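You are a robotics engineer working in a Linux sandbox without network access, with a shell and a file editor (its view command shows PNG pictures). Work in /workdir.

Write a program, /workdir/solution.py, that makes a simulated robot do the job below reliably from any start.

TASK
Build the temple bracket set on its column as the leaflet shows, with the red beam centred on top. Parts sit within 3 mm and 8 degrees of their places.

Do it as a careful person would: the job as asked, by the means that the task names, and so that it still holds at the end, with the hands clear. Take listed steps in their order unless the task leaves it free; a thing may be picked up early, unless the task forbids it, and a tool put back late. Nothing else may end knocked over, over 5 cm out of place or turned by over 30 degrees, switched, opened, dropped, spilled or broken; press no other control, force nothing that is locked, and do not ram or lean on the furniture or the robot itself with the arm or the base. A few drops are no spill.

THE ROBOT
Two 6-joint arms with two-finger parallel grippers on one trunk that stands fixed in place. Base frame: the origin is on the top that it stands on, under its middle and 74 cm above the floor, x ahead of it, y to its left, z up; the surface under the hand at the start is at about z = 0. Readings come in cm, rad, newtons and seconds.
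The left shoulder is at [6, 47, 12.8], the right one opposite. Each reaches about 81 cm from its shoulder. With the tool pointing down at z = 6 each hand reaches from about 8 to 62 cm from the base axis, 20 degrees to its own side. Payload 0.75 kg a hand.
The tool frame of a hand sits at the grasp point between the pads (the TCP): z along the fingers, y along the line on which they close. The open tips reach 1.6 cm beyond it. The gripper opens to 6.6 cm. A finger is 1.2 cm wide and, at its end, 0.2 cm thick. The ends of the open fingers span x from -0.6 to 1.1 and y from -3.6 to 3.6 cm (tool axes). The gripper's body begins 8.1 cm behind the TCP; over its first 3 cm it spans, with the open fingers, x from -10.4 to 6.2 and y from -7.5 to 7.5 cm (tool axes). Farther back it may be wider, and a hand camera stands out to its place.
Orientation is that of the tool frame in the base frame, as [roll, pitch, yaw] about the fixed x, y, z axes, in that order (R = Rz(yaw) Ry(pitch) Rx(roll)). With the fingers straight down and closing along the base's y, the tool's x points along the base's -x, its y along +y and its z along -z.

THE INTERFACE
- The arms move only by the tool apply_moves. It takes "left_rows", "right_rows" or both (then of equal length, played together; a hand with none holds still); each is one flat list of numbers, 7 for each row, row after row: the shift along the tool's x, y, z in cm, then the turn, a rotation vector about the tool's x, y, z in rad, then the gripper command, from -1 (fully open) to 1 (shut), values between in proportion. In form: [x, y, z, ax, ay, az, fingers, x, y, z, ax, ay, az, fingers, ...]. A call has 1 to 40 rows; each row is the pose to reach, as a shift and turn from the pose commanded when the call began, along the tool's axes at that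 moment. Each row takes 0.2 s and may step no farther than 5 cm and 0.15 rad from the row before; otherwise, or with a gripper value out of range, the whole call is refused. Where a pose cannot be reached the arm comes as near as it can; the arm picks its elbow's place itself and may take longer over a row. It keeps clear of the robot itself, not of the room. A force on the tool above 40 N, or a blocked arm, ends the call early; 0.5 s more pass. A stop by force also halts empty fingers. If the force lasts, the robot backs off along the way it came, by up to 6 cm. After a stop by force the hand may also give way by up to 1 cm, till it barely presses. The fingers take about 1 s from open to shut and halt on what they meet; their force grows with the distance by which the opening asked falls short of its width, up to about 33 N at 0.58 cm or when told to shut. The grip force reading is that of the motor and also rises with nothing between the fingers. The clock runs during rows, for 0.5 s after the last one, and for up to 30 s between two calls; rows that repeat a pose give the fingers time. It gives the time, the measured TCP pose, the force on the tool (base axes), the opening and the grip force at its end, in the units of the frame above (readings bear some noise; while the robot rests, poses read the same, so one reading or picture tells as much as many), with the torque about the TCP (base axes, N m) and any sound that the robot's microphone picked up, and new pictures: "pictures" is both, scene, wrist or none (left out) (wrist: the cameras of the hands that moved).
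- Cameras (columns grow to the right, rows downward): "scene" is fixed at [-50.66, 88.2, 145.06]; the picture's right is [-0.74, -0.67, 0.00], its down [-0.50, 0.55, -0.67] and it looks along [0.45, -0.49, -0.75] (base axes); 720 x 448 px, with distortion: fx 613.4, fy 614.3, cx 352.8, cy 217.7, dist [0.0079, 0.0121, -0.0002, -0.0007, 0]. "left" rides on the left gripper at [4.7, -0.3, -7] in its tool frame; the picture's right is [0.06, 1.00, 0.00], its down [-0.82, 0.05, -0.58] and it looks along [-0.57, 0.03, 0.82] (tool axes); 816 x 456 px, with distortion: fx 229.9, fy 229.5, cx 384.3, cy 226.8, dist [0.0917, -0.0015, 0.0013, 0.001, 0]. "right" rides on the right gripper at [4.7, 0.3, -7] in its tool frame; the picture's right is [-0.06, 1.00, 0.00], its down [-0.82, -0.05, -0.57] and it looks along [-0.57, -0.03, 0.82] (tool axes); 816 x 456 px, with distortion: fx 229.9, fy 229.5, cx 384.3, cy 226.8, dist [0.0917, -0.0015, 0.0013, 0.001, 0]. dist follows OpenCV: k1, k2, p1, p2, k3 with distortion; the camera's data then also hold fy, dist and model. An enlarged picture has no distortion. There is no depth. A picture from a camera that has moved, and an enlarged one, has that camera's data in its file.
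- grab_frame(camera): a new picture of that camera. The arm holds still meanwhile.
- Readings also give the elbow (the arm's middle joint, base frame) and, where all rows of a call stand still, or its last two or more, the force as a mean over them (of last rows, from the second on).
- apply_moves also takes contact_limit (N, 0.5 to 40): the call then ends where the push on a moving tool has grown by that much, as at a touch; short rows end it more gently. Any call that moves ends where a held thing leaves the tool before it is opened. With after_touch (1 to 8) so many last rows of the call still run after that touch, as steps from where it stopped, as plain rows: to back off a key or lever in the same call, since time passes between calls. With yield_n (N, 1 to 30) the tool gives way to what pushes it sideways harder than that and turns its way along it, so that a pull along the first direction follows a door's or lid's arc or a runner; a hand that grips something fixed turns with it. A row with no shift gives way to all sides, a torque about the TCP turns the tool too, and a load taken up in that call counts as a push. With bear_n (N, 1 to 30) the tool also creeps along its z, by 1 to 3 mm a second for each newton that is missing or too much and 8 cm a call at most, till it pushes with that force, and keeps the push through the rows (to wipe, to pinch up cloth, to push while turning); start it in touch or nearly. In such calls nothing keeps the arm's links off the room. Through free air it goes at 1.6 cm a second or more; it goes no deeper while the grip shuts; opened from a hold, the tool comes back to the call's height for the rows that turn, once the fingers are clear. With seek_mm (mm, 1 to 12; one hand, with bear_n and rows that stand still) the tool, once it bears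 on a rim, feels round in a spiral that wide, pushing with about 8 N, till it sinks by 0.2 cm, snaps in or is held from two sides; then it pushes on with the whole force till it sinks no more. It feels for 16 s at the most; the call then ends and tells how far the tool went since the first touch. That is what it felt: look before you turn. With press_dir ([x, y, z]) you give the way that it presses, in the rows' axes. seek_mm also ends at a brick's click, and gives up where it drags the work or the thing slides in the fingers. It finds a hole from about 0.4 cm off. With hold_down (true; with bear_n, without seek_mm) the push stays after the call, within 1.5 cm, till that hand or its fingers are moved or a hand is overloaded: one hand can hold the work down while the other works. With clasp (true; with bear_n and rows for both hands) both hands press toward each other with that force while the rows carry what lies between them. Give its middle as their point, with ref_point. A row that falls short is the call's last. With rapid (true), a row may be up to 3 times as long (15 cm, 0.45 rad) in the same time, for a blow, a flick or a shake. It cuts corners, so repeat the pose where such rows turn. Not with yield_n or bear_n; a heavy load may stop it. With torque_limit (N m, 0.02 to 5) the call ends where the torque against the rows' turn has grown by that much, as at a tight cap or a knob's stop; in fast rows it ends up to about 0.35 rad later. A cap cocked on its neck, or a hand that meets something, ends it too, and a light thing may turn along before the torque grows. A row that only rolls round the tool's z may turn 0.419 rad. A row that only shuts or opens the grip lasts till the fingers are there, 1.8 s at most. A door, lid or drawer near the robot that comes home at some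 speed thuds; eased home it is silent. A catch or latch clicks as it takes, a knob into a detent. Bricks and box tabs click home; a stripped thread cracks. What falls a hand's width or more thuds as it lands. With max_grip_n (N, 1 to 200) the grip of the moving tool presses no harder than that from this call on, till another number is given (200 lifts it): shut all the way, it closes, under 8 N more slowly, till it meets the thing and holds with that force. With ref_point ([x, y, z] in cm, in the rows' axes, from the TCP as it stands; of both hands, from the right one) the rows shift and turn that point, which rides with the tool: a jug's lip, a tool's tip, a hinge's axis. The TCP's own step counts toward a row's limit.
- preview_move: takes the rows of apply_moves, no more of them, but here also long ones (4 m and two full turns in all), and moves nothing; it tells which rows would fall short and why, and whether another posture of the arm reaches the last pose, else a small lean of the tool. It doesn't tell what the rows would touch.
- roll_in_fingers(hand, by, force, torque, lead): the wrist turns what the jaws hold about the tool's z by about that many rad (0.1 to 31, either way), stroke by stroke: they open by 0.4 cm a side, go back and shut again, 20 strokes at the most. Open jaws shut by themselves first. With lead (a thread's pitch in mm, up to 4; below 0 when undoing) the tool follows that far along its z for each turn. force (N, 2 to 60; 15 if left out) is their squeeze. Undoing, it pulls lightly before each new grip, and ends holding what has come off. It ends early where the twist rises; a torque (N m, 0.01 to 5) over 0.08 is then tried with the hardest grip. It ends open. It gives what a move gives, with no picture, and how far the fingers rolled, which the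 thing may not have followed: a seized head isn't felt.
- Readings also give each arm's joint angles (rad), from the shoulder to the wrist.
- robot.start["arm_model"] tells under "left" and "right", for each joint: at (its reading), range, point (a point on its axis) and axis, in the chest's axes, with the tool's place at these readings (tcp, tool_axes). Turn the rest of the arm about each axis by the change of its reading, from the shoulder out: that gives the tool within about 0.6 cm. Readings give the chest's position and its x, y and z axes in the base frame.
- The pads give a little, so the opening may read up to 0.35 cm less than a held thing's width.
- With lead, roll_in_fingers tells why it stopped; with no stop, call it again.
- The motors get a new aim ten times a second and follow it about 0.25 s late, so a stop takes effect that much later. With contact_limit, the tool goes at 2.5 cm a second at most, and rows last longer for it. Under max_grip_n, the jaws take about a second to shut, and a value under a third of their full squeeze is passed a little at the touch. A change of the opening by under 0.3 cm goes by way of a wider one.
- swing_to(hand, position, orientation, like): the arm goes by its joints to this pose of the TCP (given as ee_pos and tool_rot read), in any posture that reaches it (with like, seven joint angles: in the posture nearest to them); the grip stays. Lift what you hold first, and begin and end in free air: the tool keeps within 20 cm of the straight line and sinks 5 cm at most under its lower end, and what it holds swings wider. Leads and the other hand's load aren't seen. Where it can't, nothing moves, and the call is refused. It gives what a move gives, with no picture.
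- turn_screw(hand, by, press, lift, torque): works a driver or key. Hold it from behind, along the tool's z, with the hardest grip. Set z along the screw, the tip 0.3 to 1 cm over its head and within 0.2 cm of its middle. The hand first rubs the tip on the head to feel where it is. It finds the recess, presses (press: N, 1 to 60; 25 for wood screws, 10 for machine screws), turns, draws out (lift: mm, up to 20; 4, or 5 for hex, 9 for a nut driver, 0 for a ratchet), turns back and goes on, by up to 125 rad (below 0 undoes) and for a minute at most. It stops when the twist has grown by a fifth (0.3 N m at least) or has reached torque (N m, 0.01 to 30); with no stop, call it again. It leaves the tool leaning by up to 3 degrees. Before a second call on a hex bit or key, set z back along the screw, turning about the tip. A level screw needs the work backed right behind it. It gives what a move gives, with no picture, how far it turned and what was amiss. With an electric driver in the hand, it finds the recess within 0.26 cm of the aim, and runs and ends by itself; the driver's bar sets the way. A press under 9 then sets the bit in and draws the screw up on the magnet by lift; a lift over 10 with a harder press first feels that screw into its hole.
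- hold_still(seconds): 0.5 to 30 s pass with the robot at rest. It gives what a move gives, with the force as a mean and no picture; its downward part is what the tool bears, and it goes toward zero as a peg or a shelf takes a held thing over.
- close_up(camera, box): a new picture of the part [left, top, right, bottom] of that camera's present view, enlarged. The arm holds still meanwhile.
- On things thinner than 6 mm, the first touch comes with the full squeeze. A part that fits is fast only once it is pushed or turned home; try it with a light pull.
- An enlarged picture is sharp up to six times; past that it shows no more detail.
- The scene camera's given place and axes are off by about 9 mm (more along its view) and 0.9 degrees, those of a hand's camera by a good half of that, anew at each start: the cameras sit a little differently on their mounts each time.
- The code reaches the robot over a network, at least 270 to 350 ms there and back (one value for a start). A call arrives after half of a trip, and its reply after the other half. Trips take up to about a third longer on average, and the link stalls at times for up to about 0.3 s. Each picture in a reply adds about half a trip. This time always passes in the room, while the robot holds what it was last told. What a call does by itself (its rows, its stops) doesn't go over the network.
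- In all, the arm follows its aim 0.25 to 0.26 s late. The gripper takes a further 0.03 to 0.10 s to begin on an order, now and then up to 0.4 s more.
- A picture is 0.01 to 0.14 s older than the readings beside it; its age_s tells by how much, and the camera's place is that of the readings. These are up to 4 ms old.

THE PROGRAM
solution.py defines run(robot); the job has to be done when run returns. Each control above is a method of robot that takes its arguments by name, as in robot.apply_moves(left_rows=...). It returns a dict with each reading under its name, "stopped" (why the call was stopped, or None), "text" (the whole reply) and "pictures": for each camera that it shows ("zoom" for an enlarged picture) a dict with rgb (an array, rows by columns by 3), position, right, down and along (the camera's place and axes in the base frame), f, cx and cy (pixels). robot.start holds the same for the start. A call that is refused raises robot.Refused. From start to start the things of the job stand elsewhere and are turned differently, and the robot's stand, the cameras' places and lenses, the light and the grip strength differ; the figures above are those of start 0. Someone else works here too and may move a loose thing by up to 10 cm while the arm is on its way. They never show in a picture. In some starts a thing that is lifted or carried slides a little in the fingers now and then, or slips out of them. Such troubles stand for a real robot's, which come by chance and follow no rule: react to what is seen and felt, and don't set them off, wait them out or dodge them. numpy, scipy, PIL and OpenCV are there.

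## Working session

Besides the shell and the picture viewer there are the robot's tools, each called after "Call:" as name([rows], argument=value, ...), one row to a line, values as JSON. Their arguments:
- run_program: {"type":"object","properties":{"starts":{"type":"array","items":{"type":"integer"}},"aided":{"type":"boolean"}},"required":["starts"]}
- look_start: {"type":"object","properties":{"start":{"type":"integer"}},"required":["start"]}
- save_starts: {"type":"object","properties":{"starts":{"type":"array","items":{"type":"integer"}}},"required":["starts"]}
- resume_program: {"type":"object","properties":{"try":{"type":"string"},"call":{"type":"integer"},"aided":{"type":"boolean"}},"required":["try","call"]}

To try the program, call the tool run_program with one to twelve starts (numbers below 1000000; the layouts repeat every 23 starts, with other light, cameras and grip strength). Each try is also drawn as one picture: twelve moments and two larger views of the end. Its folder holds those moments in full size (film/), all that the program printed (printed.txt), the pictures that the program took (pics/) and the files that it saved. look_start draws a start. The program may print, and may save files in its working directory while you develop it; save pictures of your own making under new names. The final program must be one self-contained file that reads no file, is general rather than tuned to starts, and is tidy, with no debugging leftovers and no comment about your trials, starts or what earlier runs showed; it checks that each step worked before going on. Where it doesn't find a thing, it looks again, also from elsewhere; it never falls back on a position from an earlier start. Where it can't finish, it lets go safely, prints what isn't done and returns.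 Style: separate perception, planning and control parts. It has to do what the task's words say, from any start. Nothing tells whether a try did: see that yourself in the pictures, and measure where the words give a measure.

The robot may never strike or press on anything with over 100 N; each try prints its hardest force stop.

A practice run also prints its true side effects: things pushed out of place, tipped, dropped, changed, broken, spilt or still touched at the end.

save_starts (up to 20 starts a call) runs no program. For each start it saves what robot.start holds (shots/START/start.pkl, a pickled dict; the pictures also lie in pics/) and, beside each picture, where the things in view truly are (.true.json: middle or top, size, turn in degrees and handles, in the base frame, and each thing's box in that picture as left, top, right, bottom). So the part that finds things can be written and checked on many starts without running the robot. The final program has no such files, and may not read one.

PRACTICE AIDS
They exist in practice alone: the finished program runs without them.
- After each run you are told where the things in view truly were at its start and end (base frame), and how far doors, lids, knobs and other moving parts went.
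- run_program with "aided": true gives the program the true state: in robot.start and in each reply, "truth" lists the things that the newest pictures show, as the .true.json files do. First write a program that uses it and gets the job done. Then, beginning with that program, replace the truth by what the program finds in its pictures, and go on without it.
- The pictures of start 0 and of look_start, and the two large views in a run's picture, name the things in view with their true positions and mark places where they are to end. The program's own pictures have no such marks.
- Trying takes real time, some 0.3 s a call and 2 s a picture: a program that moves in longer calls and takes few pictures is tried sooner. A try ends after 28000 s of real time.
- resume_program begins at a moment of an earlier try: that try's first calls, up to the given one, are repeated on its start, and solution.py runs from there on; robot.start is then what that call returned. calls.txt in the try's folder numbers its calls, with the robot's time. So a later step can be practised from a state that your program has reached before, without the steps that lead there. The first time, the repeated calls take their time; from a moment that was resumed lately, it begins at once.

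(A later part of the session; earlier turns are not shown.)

Call:
run_program(starts=[200,201,202,203,204,205,206,207,208,209,210,211])

```text
start 200: the program ran to its end; ended at 852 s after 672 calls; force stops 0; side effects: none; picture: runs/039_start200/film.png
truly, at the start (base frame, cm): stone-footed column middle [32.9, -10.7, 4.5], turned -84.0 degrees; large bearing block middle [21.6, -15.8, 1.8], turned -66.0 degrees; short reddish arm middle [31.4, 14.8, 1.6], turned 6.0 degrees; short black arm middle [14.7, -7.6, 1.6], turned -178.0 degrees; long reddish arm middle [43.5, 9.6, 1.6], turned -88.0 degrees; long black arm middle [7.9, 16.5, 1.6], turned 59.0 degrees; small bearing block middle [38.1, -22.1, 1.2], turned -116.0 degrees; small bearing block middle [26.1, -41.5, 1.2], turned -42.0 degrees; small bearing block middle [40.7, -28.4, 1.2], turned 23.0 degrees; small bearing block middle [17.7, -34.5, 1.2], turned 73.0 degrees; small bearing block middle [22.5, -51.2, 1.2], turned -67.0 degrees; small bearing block middle [36.6, -45.9, 1.2], turned -94.0 degrees; small bearing block middle [45.7, -18.5, 1.2], turned 93.0 degrees; eave beam middle [35.0, -34.9, 1.2], turned -2.0 degrees; plain panel middle [34.8, 44.8, 6.5], turned 0.0 degrees; lattice panel middle [34.8, 49.2, 6.5], turned 0.0 degrees
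truly, at the end (base frame, cm): stone-footed column middle [32.9, -10.7, 4.5], turned -84.0 degrees; large bearing block middle [32.9, -10.6, 9.6], turned 6.0 degrees; short reddish arm middle [32.9, -10.7, 11.4], turned 96.0 degrees; short black arm middle [32.9, -10.6, 11.4], turned 6.0 degrees; long reddish arm middle [32.9, -10.6, 15.3], turned -84.0 degrees; long black arm middle [32.9, -10.6, 15.3], turned 6.0 degrees; small bearing block middle [27.6, -11.2, 13.6], turned 6.0 degrees; small bearing block middle [32.8, -10.6, 17.4], turned -84.0 degrees; small bearing block middle [32.3, -5.4, 13.5], turned 96.0 degrees; small bearing block middle [31.9, -1.7, 17.4], turned -84.0 degrees; small bearing block middle [33.8, -19.6, 17.4], turned -84.0 degrees; small bearing block middle [33.4, -16.0, 13.5], turned -84.0 degrees; small bearing block middle [38.1, -10.0, 13.6], turned -174.0 degrees; eave beam middle [32.8, -10.6, 18.8], turned -84.0 degrees; plain panel middle [34.8, 44.8, 6.5], turned 0.0 degrees; leaf halo middle [34.8, 40.2, 6.6], turned 0.0 degrees

start 201: the program ran to its end; ended at 1139 s after 894 calls; force stops 0; side effects: none; picture: runs/039_start201/film.png
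truly, at the start (base frame, cm): stone-footed column middle [31.9, -6.3, 4.5], turned -33.0 degrees; large bearing block middle [54.4, 19.2, 1.8], turned 65.0 degrees; short reddish arm middle [19.6, 17.0, 1.6], turned -125.0 degrees; short black arm middle [27.4, 19.2, 1.6], turned -86.0 degrees; long reddish arm middle [20.1, -5.9, 1.6], turned 90.0 degrees; long black arm middle [37.7, 16.0, 1.6], turned 81.0 degrees; small bearing block middle [9.2, 2.7, 1.2], turned -46.0 degrees; small bearing block middle [17.1, -20.7, 1.2], turned -127.0 degrees; small bearing block middle [24.2, -20.0, 1.2], turned -111.0 degrees; small bearing block middle [12.1, -7.6, 1.2], turned 23.0 degrees; small bearing block middle [23.0, -35.0, 1.2], turned -73.0 degrees; small bearing block middle [48.8, -42.0, 1.2], turned -75.0 degrees; eave beam middle [41.3, -32.9, 1.2], turned 84.0 degrees; leaflet middle [56.7, -12.6, 13.3], turned -89.0 degrees; leaf halo middle [34.8, 40.2, 6.6], turned 0.0 degrees; censer lid middle [23.3, 39.0, 1.5], turned -90.0 degrees
truly, at the end (base frame, cm): stone-footed column middle [31.9, -6.3, 4.5], turned -33.0 degrees; large bearing block middle [31.9, -6.3, 9.6], turned 148.0 degrees; short reddish arm middle [31.9, -6.3, 11.4], turned 148.0 degrees; short black arm middle [31.9, -6.4, 11.4], turned 59.0 degrees; long reddish arm middle [31.9, -6.4, 15.3], turned 148.0 degrees; long black arm middle [31.9, -6.4, 15.3], turned -122.0 degrees; small bearing block middle [31.9, -6.4, 17.4], turned 147.0 degrees; small bearing block middle [36.4, -9.2, 13.5], turned -32.0 degrees; small bearing block middle [29.1, -10.8, 13.6], turned 58.0 degrees; small bearing block middle [24.3, -1.5, 17.4], turned -33.0 degrees; small bearing block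 middle [34.7, -1.8, 13.6], turned -122.0 degrees; small bearing block middle [39.4, -11.2, 17.4], turned 147.0 degrees; small bearing block middle [27.4, -3.5, 13.5], turned -32.0 degrees; eave beam middle [31.8, -6.4, 18.8], turned -33.0 degrees; plain panel middle [34.8, 44.7, 6.5], turned 0.0 degrees; leaf halo middle [34.8, 40.2, 6.6], turned 0.0 degrees
Setback: the small block does not show under the hand
Setback: the small block is not where it was

start 202: the program ran to its end; ended at 912 s after 725 calls; force stops 0; side effects: none; picture: runs/039_start202/film.png
truly, at the start (base frame, cm): stone-footed column middle [41.4, -18.5, 4.5], turned -93.0 degrees; large bearing block middle [32.2, -2.1, 1.8], turned 174.0 degrees; short reddish arm middle [12.2, 7.4, 1.6], turned -173.0 degrees; short black arm middle [30.8, 16.2, 1.6], turned 90.0 degrees; long reddish arm middle [41.8, 21.5, 1.6], turned 90.0 degrees; long black arm middle [49.3, 13.0, 1.6], turned -93.0 degrees; small bearing block middle [17.1, -13.5, 1.2], turned -173.0 degrees; small bearing block middle [31.2, -29.0, 1.2], turned 56.0 degrees; small bearing block middle [22.0, 1.5, 1.2], turned -3.0 degrees; small bearing block middle [21.4, -29.5, 1.2], turned 126.0 degrees; small bearing block middle [45.2, -1.0, 1.2], turned -38.0 degrees; small bearing block middle [22.3, -42.3, 1.2], turned 54.0 degrees; small bearing block middle [38.0, -37.0, 1.2], turned 60.0 degrees; eave beam middle [46.8, -43.9, 1.2], turned -80.0 degrees; arch panel middle [39.8, 53.6, 6.5], turned 0.0 degrees; lattice panel middle [39.8, 49.2, 6.5], turned 0.0 degrees
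truly, at the end (base frame, cm): stone-footed column middle [41.4, -18.5, 4.5], turned -93.0 degrees; large bearing block middle [41.4, -18.5, 9.6], turned -93.0 degrees; short reddish arm middle [41.4, -18.5, 11.4], turned 87.0 degrees; short black arm middle [41.5, -18.5, 11.4], turned -3.0 degrees; long reddish arm middle [41.4, -18.6, 15.3], turned 87.0 degrees; long black arm middle [41.4, -18.6, 15.3], turned -3.0 degrees; small bearing block middle [41.2, -23.8, 13.5], turned -93.0 degrees; small bearing block middle [36.1, -18.2, 13.6], turned 177.0 degrees; small bearing block middle [41.7, -13.2, 13.5], turned 87.0 degrees; small bearing block middle [41.9, -9.6, 17.4], turned 87.0 degrees; small bearing block middle [41.0, -27.6, 17.4], turned -93.0 degrees; small bearing block middle [41.4, -18.5, 17.4], turned -93.0 degrees; small bearing block middle [46.7, -18.8, 13.6], turned -3.0 degrees; eave beam middle [41.4, -18.5, 18.8], turned -93.0 degrees; plain panel middle [39.8, 44.8, 6.5], turned 0.0 degrees; lattice panel middle [39.8, 49.2, 6.5], turned 0.0 degrees
Setback: the red beam is not where it was
Setback: the red beam is not where it was
Setback: the red beam is not where it was
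Setback: the red beam is not where it was
Setback: the red beam is not where it was

start 203: the program ran to its end; ended at 1023 s after 758 calls; force stops 0; side effects: none; picture: runs/039_start203/film.png
truly, at the start (base frame, cm): stone-footed column middle [37.7, -17.3, 4.5], turned 81.0 degrees; large bearing block middle [21.4, 30.7, 1.8], turned -2.0 degrees; short reddish arm middle [28.5, 0.1, 1.6], turned -94.0 degrees; short black arm middle [15.6, 6.0, 1.6], turned -110.0 degrees; long reddish arm middle [42.4, 24.1, 1.6], turned -81.0 degrees; long black arm middle [49.5, 11.2, 1.6], turned 83.0 degrees; small bearing block middle [29.6, -34.0, 1.2], turned -70.0 degrees; small bearing block middle [43.9, -3.5, 1.2], turned -177.0 degrees; small bearing block middle [18.2, -15.0, 1.2], turned -102.0 degrees; small bearing block middle [21.1, -53.4, 1.2], turned 132.0 degrees; small bearing block middle [24.3, -11.1, 1.2], turned 13.0 degrees; small bearing block middle [26.7, -18.4, 1.2], turned 42.0 degrees; small bearing block middle [43.4, -30.3, 1.2], turned -72.0 degrees; eave beam middle [49.2, -27.1, 1.2], turned 83.0 degrees; lattice panel middle [39.8, 49.2, 6.5], turned 0.0 degrees; plain panel middle [39.8, 44.7, 6.5], turned 0.0 degrees
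truly, at the end (base frame, cm): stone-footed column middle [37.7, -17.3, 4.5], turned 81.0 degrees; large bearing block middle [37.7, -17.3, 9.6], turned 82.0 degrees; short reddish arm middle [37.7, -17.3, 11.4], turned 81.0 degrees; short black arm middle [37.7, -17.3, 11.4], turned 172.0 degrees; long reddish arm middle [37.8, -17.3, 15.3], turned -99.0 degrees; long black arm middle [37.8, -17.3, 15.3], turned 171.0 degrees; small bearing block middle [37.0, -22.5, 13.5], turned -99.0 degrees; small bearing block middle [39.1, -8.4, 17.4], turned 81.0 degrees; small bearing block middle [37.8, -17.2, 17.4], turned -99.0 degrees; small bearing block middle [36.4, -26.2, 17.4], turned 81.0 degrees; small bearing block middle [38.5, -12.1, 13.6], turned 81.0 degrees; small bearing block middle [32.5, -16.5, 13.6], turned 172.0 degrees; small bearing block middle [42.9, -18.0, 13.6], turned -9.0 degrees; eave beam middle [37.7, -17.3, 18.8], turned 81.0 degrees; plain panel middle [39.8, 44.7, 6.5], turned 0.0 degrees; lattice panel middle [39.8, 49.2, 6.5], turned 0.0 degrees

start 204: the program ran to its end; ended at 857 s after 649 calls; force stops 0; side effects: none; picture: runs/039_start204/film.png
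truly, at the start (base frame, cm): stone-footed column middle [31.7, -11.8, 4.5], turned -20.0 degrees; large bearing block middle [33.0, 5.4, 1.8], turned 55.0 degrees; short reddish arm middle [21.2, 19.0, 1.6], turned -117.0 degrees; short black arm middle [44.6, 2.1, 1.6], turned -93.0 degrees; long reddish arm middle [51.4, -5.7, 1.6], turned 92.0 degrees; long black arm middle [44.8, 28.3, 1.6], turned 170.0 degrees; small bearing block middle [27.0, -37.4, 1.2], turned -85.0 degrees; small bearing block middle [48.6, -23.3, 1.2], turned -38.0 degrees; small bearing block middle [46.2, -13.7, 1.2], turned 38.0 degrees; small bearing block middle [18.1, -18.3, 1.2], turned 53.0 degrees; small bearing block middle [24.4, -50.9, 1.2], turned -159.0 degrees; small bearing block middle [33.3, -35.6, 1.2], turned 17.0 degrees; small bearing block middle [39.3, -30.8, 1.2], turned -98.0 degrees; eave beam middle [49.1, -41.4, 1.2], turned 97.0 degrees; lattice panel middle [39.8, 49.2, 6.5], turned 0.0 degrees; plain panel middle [39.8, 44.8, 6.5], turned 0.0 degrees
truly, at the end (base frame, cm): stone-footed column middle [31.7, -11.8, 4.5], turned -20.0 degrees; large bearing block middle [31.7, -11.8, 9.6], turned 160.0 degrees; short reddish arm middle [31.7, -11.8, 11.4], turned 160.0 degrees; short black arm middle [31.8, -11.8, 11.4], turned -110.0 degrees; long reddish arm middle [31.7, -11.8, 15.3], turned 161.0 degrees; long black arm middle [31.7, -11.8, 15.3], turned 71.0 degrees; small bearing block middle [31.7, -11.8, 17.4], turned -19.0 degrees; small bearing block middle [36.7, -13.5, 13.5], turned -19.0 degrees; small bearing block middle [30.0, -16.8, 13.6], turned 70.0 degrees; small bearing block middle [33.5, -6.8, 13.6], turned -109.0 degrees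; small bearing block middle [40.2, -14.8, 17.4], turned -19.0 degrees; small bearing block middle [23.3, -8.8, 17.4], turned 161.0 degrees; small bearing block middle [26.7, -10.0, 13.5], turned -19.0 degrees; eave beam middle [31.7, -11.8, 18.8], turned -19.0 degrees; plain panel middle [39.8, 44.8, 6.5], turned 0.0 degrees; lattice panel middle [39.8, 49.2, 6.5], turned 0.0 degrees
Setback: the long reddish arm does not show under the hand
Setback: the long reddish arm is not where it was

start 205: the program ran to its end; ended at 945 s after 736 calls; force stops 2, the hardest at 40 N; side effects: none; picture: runs/039_start205/film.png
truly, at the start (base frame, cm): stone-footed column middle [40.9, -9.6, 4.5], turned 79.0 degrees; large bearing block middle [15.9, -11.4, 1.8], turned -100.0 degrees; short reddish arm middle [12.1, 22.9, 1.6], turned 12.0 degrees; short black arm middle [33.2, 13.1, 1.6], turned 83.0 degrees; long reddish arm middle [39.5, 18.8, 1.6], turned -88.0 degrees; long black arm middle [56.0, 24.3, 1.6], turned 52.0 degrees; small bearing block middle [36.0, -40.1, 1.2], turned 29.0 degrees; small bearing block middle [51.1, -21.5, 1.2], turned 121.0 degrees; small bearing block middle [28.1, -6.9, 1.2], turned -125.0 degrees; small bearing block middle [34.1, -24.6, 1.2], turned -47.0 degrees; small bearing block middle [50.8, -43.4, 1.2], turned -58.0 degrees; small bearing block middle [51.1, -33.2, 1.2], turned -94.0 degrees; small bearing block middle [20.5, -32.7, 1.2], turned 70.0 degrees; eave beam middle [30.8, -51.5, 1.2], turned 18.0 degrees; leaflet middle [64.2, -10.0, 13.3], turned -90.0 degrees; censer lid middle [28.3, 39.0, 1.5], turned -90.0 degrees
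truly, at the end (base frame, cm): stone-footed column middle [40.9, -9.6, 4.5], turned 79.0 degrees; large bearing block middle [41.0, -9.6, 9.6], turned -101.0 degrees; short reddish arm middle [40.9, -9.7, 11.4], turned -101.0 degrees; short black arm middle [41.0, -9.7, 11.4], turned -11.0 degrees; long reddish arm middle [41.0, -9.6, 15.3], turned 79.0 degrees; long black arm middle [41.0, -9.6, 15.3], turned 170.0 degrees; small bearing block middle [41.1, -9.6, 17.4], turned 79.0 degrees; small bearing block middle [46.2, -10.6, 13.6], turned 169.0 degrees; small bearing block middle [35.8, -8.7, 13.6], turned 170.0 degrees; small bearing block middle [42.0, -4.5, 13.5], turned -101.0 degrees; small bearing block middle [40.0, -14.9, 13.5], turned -101.0 degrees; small bearing block middle [42.7, -0.8, 17.4], turned -101.0 degrees; small bearing block middle [39.4, -18.5, 17.4], turned -101.0 degrees; eave beam middle [41.1, -9.6, 18.8], turned -101.0 degrees; plain panel middle [39.8, 44.7, 6.5], turned 0.0 degrees; lattice panel middle [39.8, 49.2, 6.5], turned 0.0 degrees
Setback: the right arm was stopped: stopped in row 14 (right hand): the arm was blocked (upper arm on something outside); the commanded pose is now the measured one
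Setback: the right arm was stopped: stopped in row 2 (right hand): the arm was blocked (upper arm on something outside); the commanded pose is now the measured one
Setback: the right arm was stopped: stopped in row 11 (right hand): the arm was blocked (upper arm on something outside); the commanded pose is now the measured one
Setback: the right arm was stopped: stopped in row 2 (right hand): the arm was blocked (upper arm on something outside); the commanded pose is now the measured one
Setback: the right arm was stopped: stopped in row 10 (right hand): the arm was blocked (upper arm on something outside); the commanded pose is now the measured one
Setback: the right arm was stopped: stopped in row 5 (right hand): the arm was blocked (upper arm on something outside); the commanded pose is now the measured one
Setback: the right arm was stopped: stopped in row 4 (right hand): the force on the tool passed its limit at 40 N (the readings are from after the stop); the commanded pose is now the measured one
Setback: the right arm was stopped: stopped in row 6 (right hand): the arm was blocked; the commanded pose is now the measured one
Setback: the right arm was stopped: stopped in row 5 (right hand): the arm was blocked (hand on something outside); the commanded pose is now the measured one
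Setback: the right arm was stopped: stopped in row 4 (right hand): the force on the tool passed its limit at 40 N (the readings are from after the stop); the commanded pose is now the measured one

start 206: the program ran to its end; ended at 985 s after 790 calls; force stops 0; side effects: none; picture: runs/039_start206/film.png
truly, at the start (base frame, cm): stone-footed column middle [44.8, -10.1, 4.5], turned -82.0 degrees; large bearing block middle [30.3, -7.2, 1.8], turned 84.0 degrees; short reddish arm middle [11.4, 2.0, 1.6], turned -49.0 degrees; short black arm middle [14.2, 21.4, 1.6], turned 31.0 degrees; long reddish arm middle [36.0, 12.2, 1.6], turned -64.0 degrees; long black arm middle [61.6, 15.2, 1.6], turned 20.0 degrees; small bearing block middle [29.9, -35.1, 1.2], turned -61.0 degrees; small bearing block middle [22.5, -42.9, 1.2], turned 6.0 degrees; small bearing block middle [32.3, -15.2, 1.2], turned -102.0 degrees; small bearing block middle [21.2, -14.6, 1.2], turned 118.0 degrees; small bearing block middle [39.3, -58.1, 1.2], turned -65.0 degrees; small bearing block middle [37.8, -51.3, 1.2], turned -174.0 degrees; small bearing block middle [52.4, -37.6, 1.2], turned -131.0 degrees; eave beam middle [43.8, -34.5, 1.2], turned -79.0 degrees; leaflet middle [63.4, -12.3, 13.3], turned -91.0 degrees; leaf halo middle [39.8, 35.2, 6.6], turned 0.0 degrees
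truly, at the end (base frame, cm): stone-footed column middle [44.8, -10.1, 4.5], turned -82.0 degrees; large bearing block middle [44.8, -10.2, 9.6], turned -171.0 degrees; short reddish arm middle [44.8, -10.2, 11.4], turned -81.0 degrees; short black arm middle [44.8, -10.2, 11.4], turned 8.0 degrees; long reddish arm middle [44.8, -10.1, 15.3], turned 98.0 degrees; long black arm middle [44.8, -10.1, 15.3], turned 8.0 degrees; small bearing block middle [50.0, -9.4, 13.6], turned -172.0 degrees; small bearing block middle [43.5, -1.3, 17.4], turned -82.0 degrees; small bearing block middle [39.5, -10.9, 13.6], turned -172.0 degrees; small bearing block middle [44.0, -5.0, 13.5], turned 99.0 degrees; small bearing block middle [44.8, -10.1, 17.4], turned 98.0 degrees; small bearing block middle [45.6, -15.5, 13.5], turned -81.0 degrees; small bearing block middle [46.1, -19.1, 17.4], turned -82.0 degrees; eave beam middle [44.8, -10.2, 18.8], turned -82.0 degrees; arch panel middle [39.8, 48.6, 6.5], turned 0.0 degrees; lattice panel middle [39.8, 44.2, 6.5], turned 0.0 degrees
Setback: the right arm was stopped: stopped in row 2 (right hand): the held thing left the tool; the commanded pose is now the measured one
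Setback: the right arm was stopped: stopped in row 1 (right hand): the held thing left the tool; the commanded pose is now the measured one

start 207: the program ran to its end; ended at 987 s after 764 calls; force stops 0; side effects: none; picture: runs/039_start207/film.png
truly, at the start (base frame, cm): stone-footed column middle [30.9, -8.9, 4.5], turned -11.0 degrees; large bearing block middle [41.6, 7.3, 1.8], turned -155.0 degrees; short reddish arm middle [41.6, 19.6, 1.6], turned -95.0 degrees; short black arm middle [16.7, 24.0, 1.6], turned 62.0 degrees; long reddish arm middle [47.0, 24.4, 1.6], turned 96.0 degrees; long black arm middle [33.5, 23.7, 1.6], turned -102.0 degrees; small bearing block middle [49.1, -2.0, 1.2], turned -76.0 degrees; small bearing block middle [44.3, -40.7, 1.2], turned -117.0 degrees; small bearing block middle [23.5, -40.2, 1.2], turned 33.0 degrees; small bearing block middle [37.0, -31.5, 1.2], turned -53.0 degrees; small bearing block middle [13.6, -21.9, 1.2], turned -175.0 degrees; small bearing block middle [15.2, -16.3, 1.2], turned -87.0 degrees; small bearing block middle [42.9, -25.4, 1.2], turned -112.0 degrees; eave beam middle [49.8, -46.2, 1.2], turned 2.0 degrees; leaflet middle [63.7, -13.5, 13.3], turned -89.0 degrees; leaf halo middle [39.8, 40.2, 6.6], turned 0.0 degrees
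truly, at the end (base frame, cm): stone-footed column middle [30.9, -8.9, 4.5], turned -11.0 degrees; large bearing block middle [30.9, -8.9, 9.6], turned 79.0 degrees; short reddish arm middle [31.0, -9.0, 11.4], turned 169.0 degrees; short black arm middle [30.9, -9.0, 11.4], turned 79.0 degrees; long reddish arm middle [31.0, -8.9, 15.3], turned 169.0 degrees; long black arm middle [30.9, -8.9, 15.3], turned 79.0 degrees; small bearing block middle [22.1, -7.2, 17.4], turned -11.0 degrees; small bearing block middle [31.0, -8.9, 17.4], turned -11.0 degrees; small bearing block middle [39.8, -10.6, 17.4], turned 169.0 degrees; small bearing block middle [36.2, -10.0, 13.5], turned -11.0 degrees; small bearing block middle [25.8, -8.0, 13.5], turned 169.0 degrees; small bearing block middle [29.9, -14.2, 13.5], turned 79.0 degrees; small bearing block middle [31.9, -3.8, 13.6], turned -101.0 degrees; eave beam middle [31.0, -9.0, 18.8], turned 169.0 degrees; plain panel middle [39.8, 44.7, 6.5], turned 0.0 degrees; leaf halo middle [39.8, 40.2, 6.6], turned 0.0 degrees
Setback: the left arm was stopped: stopped in row 1 (left hand): the held thing left the tool; the commanded pose is now the measured one
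Setback: the short black arm does not show under the hand
Setback: the short black arm is not where it was

start 208: the program ran to its end; ended at 864 s after 739 calls; force stops 0; side effects: none; picture: runs/039_start208/film.png
truly, at the start (base frame, cm): stone-footed column middle [34.7, -11.5, 4.5], turned -91.0 degrees; large bearing block middle [22.4, 10.1, 1.8], turned -72.0 degrees; short reddish arm middle [16.1, -11.3, 1.6], turned 65.0 degrees; short black arm middle [30.3, 16.8, 1.6], turned 0.0 degrees; long reddish arm middle [41.5, 10.9, 1.6], turned -89.0 degrees; long black arm middle [46.2, 9.3, 1.6], turned -90.0 degrees; small bearing block middle [47.1, -17.0, 1.2], turned -89.0 degrees; small bearing block middle [52.1, -40.0, 1.2], turned -17.0 degrees; small bearing block middle [37.1, -23.1, 1.2], turned 145.0 degrees; small bearing block middle [22.0, -32.5, 1.2], turned 146.0 degrees; small bearing block middle [20.9, -40.4, 1.2], turned 111.0 degrees; small bearing block middle [28.0, -41.6, 1.2], turned -53.0 degrees; small bearing block middle [26.2, -55.2, 1.2], turned 118.0 degrees; eave beam middle [41.5, -43.4, 1.2], turned 105.0 degrees; arch panel middle [39.8, 48.6, 6.5], turned 0.0 degrees; lattice panel middle [39.8, 44.2, 6.5], turned 0.0 degrees
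truly, at the end (base frame, cm): stone-footed column middle [34.7, -11.5, 4.5], turned -91.0 degrees; large bearing block middle [34.7, -11.5, 9.6], turned -1.0 degrees; short reddish arm middle [34.7, -11.6, 11.4], turned -91.0 degrees; short black arm middle [34.7, -11.5, 11.4], turned -1.0 degrees; long reddish arm middle [34.7, -11.5, 15.3], turned -91.0 degrees; long black arm middle [34.7, -11.5, 15.3], turned -1.0 degrees; small bearing block middle [40.0, -11.6, 13.6], turned 179.0 degrees; small bearing block middle [34.7, -11.5, 17.4], turned -91.0 degrees; small bearing block middle [29.4, -11.4, 13.6], turned 179.0 degrees; small bearing block middle [34.6, -16.9, 13.5], turned 89.0 degrees; small bearing block middle [34.6, -20.5, 17.4], turned 89.0 degrees; small bearing block middle [34.8, -6.2, 13.5], turned -91.0 degrees; small bearing block middle [34.8, -2.5, 17.4], turned -91.0 degrees; eave beam middle [34.7, -11.6, 18.8], turned -91.0 degrees; arch panel middle [39.8, 48.6, 6.5], turned 0.0 degrees; lattice panel middle [39.8, 44.2, 6.5], turned 0.0 degrees

start 209: the program ran to its end; ended at 992 s after 734 calls; force stops 0; side effects: none; picture: runs/039_start209/film.png
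truly, at the start (base frame, cm): stone-footed column middle [38.2, -31.9, 4.5], turned 92.0 degrees; large bearing block middle [25.0, -21.3, 1.8], turned -164.0 degrees; short reddish arm middle [14.0, -10.3, 1.6], turned -110.0 degrees; short black arm middle [31.1, 7.8, 1.6], turned -139.0 degrees; long reddish arm middle [51.1, 6.3, 1.6], turned 67.0 degrees; long black arm middle [49.0, -26.9, 1.6], turned 75.0 degrees; small bearing block middle [38.1, -20.0, 1.2], turned 24.0 degrees; small bearing block middle [46.2, -49.6, 1.2], turned -174.0 degrees; small bearing block middle [44.5, -61.0, 1.2], turned -113.0 degrees; small bearing block middle [16.6, -33.1, 1.2], turned 168.0 degrees; small bearing block middle [40.1, -50.9, 1.2], turned 154.0 degrees; small bearing block middle [30.9, -73.1, 1.2], turned 83.0 degrees; small bearing block middle [25.6, -34.4, 1.2], turned 160.0 degrees; eave beam middle [27.1, -59.6, 1.2], turned 18.0 degrees; lattice panel middle [39.8, 38.0, 6.5], turned 0.0 degrees; arch panel middle [39.8, 33.6, 6.5], turned 0.0 degrees
truly, at the end (base frame, cm): stone-footed column middle [38.2, -31.9, 4.5], turned 92.0 degrees; large bearing block middle [38.2, -31.9, 9.6], turned -88.0 degrees; short reddish arm middle [38.2, -31.9, 11.4], turned 92.0 degrees; short black arm middle [38.3, -31.8, 11.4], turned -178.0 degrees; long reddish arm middle [38.3, -31.8, 15.3], turned 92.0 degrees; long black arm middle [38.3, -31.8, 15.3], turned 2.0 degrees; small bearing block middle [43.6, -31.6, 13.6], turned -178.0 degrees; small bearing block middle [38.5, -37.2, 13.5], turned -88.0 degrees; small bearing block middle [38.3, -31.8, 17.4], turned -88.0 degrees; small bearing block middle [38.5, -40.9, 17.4], turned 92.0 degrees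; small bearing block middle [38.1, -26.6, 13.5], turned 92.0 degrees; small bearing block middle [38.0, -22.8, 17.4], turned -88.0 degrees; small bearing block middle [33.0, -32.0, 13.6], turned -178.0 degrees; eave beam middle [38.2, -31.9, 18.8], turned 92.0 degrees; lattice panel middle [39.8, 38.0, 6.5], turned 0.0 degrees; arch panel middle [39.8, 33.6, 6.5], turned 0.0 degrees
Setback: the right arm was stopped: stopped in row 2 (right hand): the held thing left the tool; the commanded pose is now the measured one
Setback: the right arm was stopped: stopped in row 1 (right hand): the held thing left the tool; the commanded pose is now the measured one

start 210: the program ran to its end; ended at 906 s after 703 calls; force stops 0; side effects: none; picture: runs/039_start210/film.png
truly, at the start (base frame, cm): stone-footed column middle [37.1, -4.9, 4.5], turned -86.0 degrees; large bearing block middle [23.6, -7.8, 1.8], turned -108.0 degrees; short reddish arm middle [15.9, 20.3, 1.6], turned -40.0 degrees; short black arm middle [17.0, 0.7, 1.6], turned -164.0 degrees; long reddish arm middle [37.0, 24.1, 1.6], turned 103.0 degrees; long black arm middle [48.1, -2.1, 1.6], turned -99.0 degrees; small bearing block middle [34.1, -29.3, 1.2], turned -25.0 degrees; small bearing block middle [41.6, -15.9, 1.2], turned -8.0 degrees; small bearing block middle [34.2, -23.6, 1.2], turned 174.0 degrees; small bearing block middle [21.3, -45.5, 1.2], turned -70.0 degrees; small bearing block middle [21.5, -20.4, 1.2], turned 118.0 degrees; small bearing block middle [31.3, -15.9, 1.2], turned -93.0 degrees; small bearing block middle [42.4, -47.9, 1.2], turned -99.0 degrees; eave beam middle [48.5, -32.7, 1.2], turned -92.0 degrees; leaflet middle [63.2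, -6.9, 13.3], turned -89.0 degrees
truly, at the end (base frame, cm): stone-footed column middle [37.1, -4.9, 4.5], turned -86.0 degrees; large bearing block middle [37.1, -4.8, 9.6], turned 94.0 degrees; short reddish arm middle [37.1, -4.9, 11.4], turned -86.0 degrees; short black arm middle [37.1, -4.9, 11.4], turned 4.0 degrees; long reddish arm middle [37.1, -4.9, 15.3], turned -86.0 degrees; long black arm middle [37.2, -4.9, 15.3], turned -176.0 degrees; small bearing block middle [36.5, 4.1, 17.4], turned 94.0 degrees; small bearing block middle [31.8, -5.2, 13.6], turned -176.0 degrees; small bearing block middle [36.8, 0.3, 13.5], turned 94.0 degrees; small bearing block middle [37.8, -13.9, 17.4], turned -86.0 degrees; small bearing block middle [37.5, -10.2, 13.5], turned 94.0 degrees; small bearing block middle [42.4, -4.5, 13.6], turned -176.0 degrees; small bearing block middle [37.1, -4.9, 17.4], turned 94.0 degrees; eave beam middle [37.1, -4.8, 18.8], turned 94.0 degrees; plain panel middle [39.8, 44.8, 6.5], turned 0.0 degrees; lattice panel middle [39.8, 49.2, 6.5], turned 0.0 degrees

start 211: the program ran to its end; ended at 1038 s after 856 calls; force stops 0; side effects: none; picture: runs/039_start211/film.png
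truly, at the start (base frame, cm): stone-footed column middle [40.2, -15.6, 4.5], turned -106.0 degrees; large bearing block middle [32.4, 2.8, 1.8], turned -106.0 degrees; short reddish arm middle [62.5, 9.9, 1.6], turned -48.0 degrees; short black arm middle [27.6, 20.9, 1.6], turned 146.0 degrees; long reddish arm middle [47.2, 5.1, 1.6], turned -83.0 degrees; long black arm middle [25.4, -6.7, 1.6], turned -94.0 degrees; small bearing block middle [46.0, -27.4, 1.2], turned 173.0 degrees; small bearing block middle [40.3, -34.4, 1.2], turned -36.0 degrees; small bearing block middle [27.8, -35.9, 1.2], turned 139.0 degrees; small bearing block middle [26.5, -44.3, 1.2], turned 146.0 degrees; small bearing block middle [38.5, -27.8, 1.2], turned -33.0 degrees; small bearing block middle [19.9, -38.3, 1.2], turned 140.0 degrees; small bearing block middle [14.3, -59.5, 1.2], turned 55.0 degrees; eave beam middle [39.9, -51.5, 1.2], turned -76.0 degrees; arch panel middle [39.8, 43.6, 6.5], turned 0.0 degrees; lattice panel middle [39.8, 48.0, 6.5], turned 0.0 degrees
truly, at the end (base frame, cm): stone-footed column middle [40.2, -15.6, 4.5], turned -106.0 degrees; large bearing block middle [40.2, -15.6, 9.6], turned -107.0 degrees; short reddish arm middle [40.2, -15.6, 11.4], turned -107.0 degrees; short black arm middle [40.2, -15.6, 11.4], turned -16.0 degrees; long reddish arm middle [40.2, -15.7, 15.3], turned -106.0 degrees; long black arm middle [40.2, -15.7, 15.3], turned -17.0 degrees; small bearing block middle [45.3, -17.2, 13.6], turned -17.0 degrees; small bearing block middle [41.8, -10.5, 13.5], turned -107.0 degrees; small bearing block middle [40.3, -15.7, 17.4], turned 74.0 degrees; small bearing block middle [38.7, -20.7, 13.5], turned 73.0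 degrees; small bearing block middle [35.1, -14.2, 13.6], turned -16.0 degrees; small bearing block middle [42.7, -7.1, 17.4], turned 74.0 degrees; small bearing block middle [37.7, -24.4, 17.4], turned 74.0 degrees; eave beam middle [40.3, -15.6, 18.8], turned 74.0 degrees; arch panel middle [39.8, 43.6, 6.5], turned 0.0 degrees; lattice panel middle [39.8, 48.0, 6.5], turned 0.0 degrees
Setback: the short black arm does not show under the hand
Setback: the short black arm is not where it was
```

```bash
cd /workdir; python3 st.py 039 | cut -c1-400; grep -v ' fit' runs/039_start205/log.txt | head -50 | cut -c1-260
```

```text
039_start200 L 1r+ 2l+ 3r++ 4r+ 5r+ 6r+ 7r+ 8l+ sd 9r++ 10r+ 11r+ 12r+ 13r+ END 851.3 c672 cpu103
039_start201 L14 1l+ 2l+ sd 3r+-++ 4r+ 5r+ 6r+ [c413 nosight] [c419 moved] 7r+ 8l+ sd 9r++ 10r+ 11r+ sd 12r+ 13r+ END 1138.4 c894 cpu192
039_start202 L 1r+ 2r+ 3r++ 4r+ 5r+ 6r+ 7r+ sd 8r+ sd 9r++ 10r+ 11r+ 12r+ [c669 moved] T90 [c671 moved] [c673 moved] T90 [c675 moved] T90 [c677 moved] 13r+ END 911.5 c725 cpu93
039_start203 L3 sd 1r+ 2r+ 3r++ 4r+ 5r+ 6r+ 7r+ sd 8r+ sd 9r++ 10r+ 11l+ 12r+ 13r+ END 1023.3 c758 cpu145
039_start204 L 1r+ 2r+ 3r++ 4r+ 5r+ 6r+ 7r+ [c338 nosight] [c343 moved] L 8r+ sd 9r++ 10r+ 11r+ 12r+ 13r+ END 856.9 c649 cpu120
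039_start205 L3 1r+ 2l+ 3r++ 4r+ 5r+ 6r+ 7r+ sd 8r+ sd 9r++ [c542 the right arm was stopped: stopped in row 14 (right hand): t] [c543 the right arm was stopped: stopped in row 2 (right hand): th] 10r+ 11r+ [c617 the right arm was stopped: stopped in row 11 (right hand): t] [c618 the right arm was stopped: stopped in row 2 (right hand): th] [c619 the right arm was stopped: stopped in row 10 (right 
039_start206 L8 1r+ 2r+ sd 3r++ 4r+ 5r+ 6r+ 7r+ sd 8r+ sd 9r++ 10r+ 11r+ 12r+ [c695 SLIP] L 13r [c719 SLIP] L 13r+ END 984.5 c790 cpu137
039_start207 L3 1l+ 2l+ 3l [c139 SLIP] L [c152 nosight] [c156 moved] 3r++ 4r+ 5r+ 6r+ 7r+ sd 8r+ 9l+-++ 10r+ 11l+ 12r+ 13r+ END 986.6 c764 cpu144
039_start208 L 1r+ 2r+ sd 3r++ 4r+ 5r+ 6r+ 7r+ sd 8r+ sd 9r++ 10r+ 11r+ 12r+ 13r+ END 863.5 c739 cpu86
039_start209 L 1r+ 2r+ 3r [c112 SLIP] L 3r++ 4r+ 5r+ 6r+ 7r+ 8r+ 9r [c428 SLIP] L T90 HO T42 sd 9r++ 10r+ 11r+ 12r+ 13r+ END 992.3 c734 cpu125
039_start210 L5 1r+ 2l+ 3r++ 4r+ 5r+ 6r+ 7r+ 8l+ 9r++ 10r+ 11r+ 12r+ 13r+ END 906.0 c703 cpu117
039_start211 L4 1r+ sd 2r+ [c157 nosight] [c160 moved] L sd 3r++ 4r+ 5r+ 6r+ 7r+ sd 8r+ 9r++ 10r+ 11r+ sd 12r+ 13r+ END 1038.2 c856 cpu133
   3.2 c4 room [[53.6, -9.5], [73.1, 0.0], [44.5, -75.8]] 3
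   3.2 c5  find0 p 3 rb 0.98 (29.9 -51.6 19 t0); sb 0.97 (49.9 -43.1 123 t0); sb 0.84 (35.0 -40.0 30 t0)
   3.2 c6  find1 p 4 rb 1.00 (29.9 -51.6 19 t0); lb 1.00 (14.6 -11.3 81 t0); sb 1.00 (26.9 -6.6 -125 t0); sb 0.97 (33.0 -24.5 135 t0); sb 0.97 (49.9 -43.1 122 t0); sb 0.95 (19.4 -32.8 71 t0); sb 0.88 (35.7 -41.1 -151 t90); sb 0.85 (50.1 -32.9 87 t0); sb 0.82 (
   3.2 c7  find2 p 5 sb 1.00 (27.0 -6.6 55 t0); lb 0.98 (14.6 -11.3 81 t0); sb 0.98 (50.1 -33.0 86 t0); sb 0.96 (19.4 -32.8 71 t0); sb 0.95 (33.0 -24.5 134 t0); lra 0.92 (38.1 19.4 93 t0); sba 0.83 (31.9 13.6 84 t0); c 0.81 (39.9 -9.3 80 t0); sb 0.79 (50.2 -21
   3.2 c8  find3 p 6 sb 1.00 (26.9 -6.6 54 t0); lba 0.97 (54.6 24.9 52 t0); lra 0.92 (38.1 19.4 93 t0); sba 0.88 (31.9 13.5 84 t0); lra 0.68 (6.8 22.4 13 t0)
   3.2 c8 LOOK [39.9 -9.3  4.5] ['sra', 'sb', 'sb']
  27.7 c10  find4 p 7 sb 0.99 (27.8 -5.8 54 t0); sb 0.98 (50.6 -20.7 121 t0); c 0.91 (40.8 -8.8 79 t0)
  27.7 c11 room [[54.4, -9.5], [73.9, 0.0], [44.5, -59.7]] 3
  27.7 c11 LOOK [ 36.1 -40.1   2.6] ['sra', 'sb']
  34.5 c13  find5 p 9 sb 1.00 (36.3 -40.0 29 t0); sb 0.98 (34.4 -24.5 133 t0); sb 0.96 (51.5 -43.2 123 t0); rb 0.87 (31.4 -51.3 18 t0); sb 0.87 (51.7 -33.0 86 t0)
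  34.5 c13 LOOK [20.  24.   2.5] ['sra']
  43.1 c16  find6 p 10 sra 0.93 (12.0 22.9 12 t0); sba 0.93 (33.0 12.9 83 t0); lra 0.78 (39.3 18.6 92 t0)
  43.1 c17 room [[54.9, -9.5], [74.4, 0.0], [44.5, -74.9]] 3
  43.1 c17 TAKE right lb [ 15.6 -11.4   0. ] tilt 0 cost 0.2 lean -20 roll 0 at [0.  0.  1.6] spot None
  55.1 c20  find7 p 12 sb 1.00 (27.9 -6.7 55 t0); lb 0.96 (15.5 -11.2 80 t0)
  59.9 c23    sight True tool [-1.11 -0.30 -2.80|0.9 -0.3 -0.6] err [-0.02 -0.11 -0.38|-1.2 -0.9 2.0]
  65.7 c29    sight True tool [0.01 0.02 -0.13|-0.1 0.5 0.1] err [-0.08 -0.17 -0.35|-1.2 -0.6 2.1]
  73.5 c34   opening 5.61
  73.5 c34 INSERT 1 right
  76.0 c37    off [-0.07 0.01 4.04|0.3 0.3 0.1] err [-0.02 0.12 -0.51|-1.6 -0.4 1.1] slip [0.02 -0.00 -0.03|-0.3 0.1 0.2]
  78.7 c40    off [-0.12 0.06 2.16|-0.1 0.0 0.3] err [-0.12 0.09 -0.48|-1.7 -0.3 1.3] slip [0.02 -0.01 -0.03|-0.0 -0.1 0.1]
  78.7 c40 LINEUP 1.20 (0, 0)
  83.2 c45    off [-0.02 -0.09 1.55|0.6 1.2 0.0] err [-0.03 0.06 -0.48|-1.7 -0.3 1.2] slip [0.02 -0.01 -0.03|-0.1 -0.1 0.1]
  88.7 c51    off [0.04 0.04 1.59|-0.1 -0.3 0.2] err [-0.07 0.08 -0.47|-1.7 -0.2 1.2] slip [0.02 -0.01 -0.02|-0.1 -0.1 0.1]
  94.0 c57    off [0.05 0.01 1.42|-0.2 -0.5 0.1] err [-0.05 0.10 -0.44|-1.6 -0.4 1.2] slip [0.02 -0.01 -0.02|-0.1 -0.1 0.0]
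  96.3 c60    off [-0.01 0.03 0.76|0.1 0.1 -0.0] err [-0.05 0.10 -0.42|-1.7 -0.3 1.2] slip [0.01 -0.01 -0.02|-0.0 -0.2 0.1]
  96.3 c60 DIP 1.20 True
  98.6 c63    off [-0.02 -0.03 0.29|0.0 0.4 -0.0] err [-0.11 0.11 -0.47|-1.7 -0.2 1.3] slip [0.02 -0.01 -0.03|-0.0 -0.1 0.1]
 100.8 c66    off [-0.04 0.03 0.11|0.3 0.3 -0.0] err [-0.10 0.11 -0.44|-1.5 -0.3 1.4] slip [0.02 -0.01 -0.03|-0.0 -0.2 0.1]
 106.3 c71    off [-0.04 0.03 -0.01|-0.2 -0.1 0.1] err [-0.09 -0.03 -0.24|-1.6 -0.2 0.7]
 106.3 c71 INSPECT 1 True [-0.04 0.03 0.00|-0.0 -0.0 0.1]
 106.3 c71 TAKE left sra [11.8 23.2 -0. ] tilt 0 cost 5.8 lean 40 roll 0 at [-4.   0.   1.7] spot None
 116.3 c74  find8 p 33 sra 0.84 (11.8 23.9 13 t0)
 121.5 c77    sight True tool [2.13 0.34 -2.52|-1.0 -0.6 -1.4] err [-0.44 -0.09 0.27|-0.7 0.3 0.8]
 127.7 c83    sight True tool [-0.09 -0.01 -0.16|-0.1 0.2 0.2] err [-0.52 -0.12 0.21|-0.9 -0.2 0.7]
 134.9 c88   opening 1.71
 134.9 c88 INSERT 2 left
 143.1 c91    off [-0.22 -0.03 3.82|-1.2 1.5 -0.4] err [-0.40 0.05 -0.07|0.3 0.3 0.3] slip [-0.03 -0.01 -0.03|0.1 -0.3 -0.3]
 146.9 c94    off [-0.15 -0.01 2.23|-0.4 0.3 0.1] err [-0.42 0.02 0.02|0.1 0.3 0.4] slip [-0.03 0.00 -0.03|-0.1 -0.2 -0.4]
 146.9 c94 LINEUP 1.50 (0, 0)
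 153.7 c100    off [-0.13 -0.01 1.40|0.1 0.2 -0.1] err [-0.42 0.06 -0.05|0.1 0.4 0.3] slip [-0.02 -0.01 -0.03|0.1 -0.2 -0.2]
 160.5 c106    off [-0.12 -0.10 1.60|0.4 -0.1 -0.2] err [-0.41 0.07 -0.02|0.3 0.2 0.4] slip [-0.02 -0.01 -0.02|0.0 -0.2 -0.2]
 167.3 c112    off [0.02 -0.04 1.81|0.3 -0.0 -0.6] err [-0.41 0.04 -0.03|0.3 0.3 0.3] slip [-0.03 0.00 -0.03|-0.1 -0.2 -0.3]
 171.0 c115    off [-0.06 -0.04 0.67|-0.6 0.6 -0.6] err [-0.49 -0.03 -0.14|0.3 0.5 0.2] slip [-0.02 0.00 -0.03|-0.1 -0.2 -0.2]
 171.0 c115 DIP 1.50 True
 174.6 c118    off [0.00 0.04 0.17|-0.2 0.1 -0.4] err [-0.43 0.04 -0.02|0.2 0.3 0.2] slip [-0.03 0.01 -0.03|-0.2 -0.2 -0.3]
 181.5 c123    off [-0.02 0.01 0.00|-0.4 0.4 -0.3] err [-0.45 0.02 -0.07|0.6 0.2 0.4]
 181.5 c123 INSPECT 2 True [-0.05 0.01 -0.00|0.0 0.0 -0.3]
 181.5 c123 TAKE right sba [32.9 13.5 -0. ] tilt 0 cost 1.7 lean 20 roll 0 at [-4.   0.   1.7] spot None
 190.3 c126  find9 p 52 sba 0.89 (32.9 13.3 83 t0); lra 0.73 (39.1 19.1 93 t0)
```

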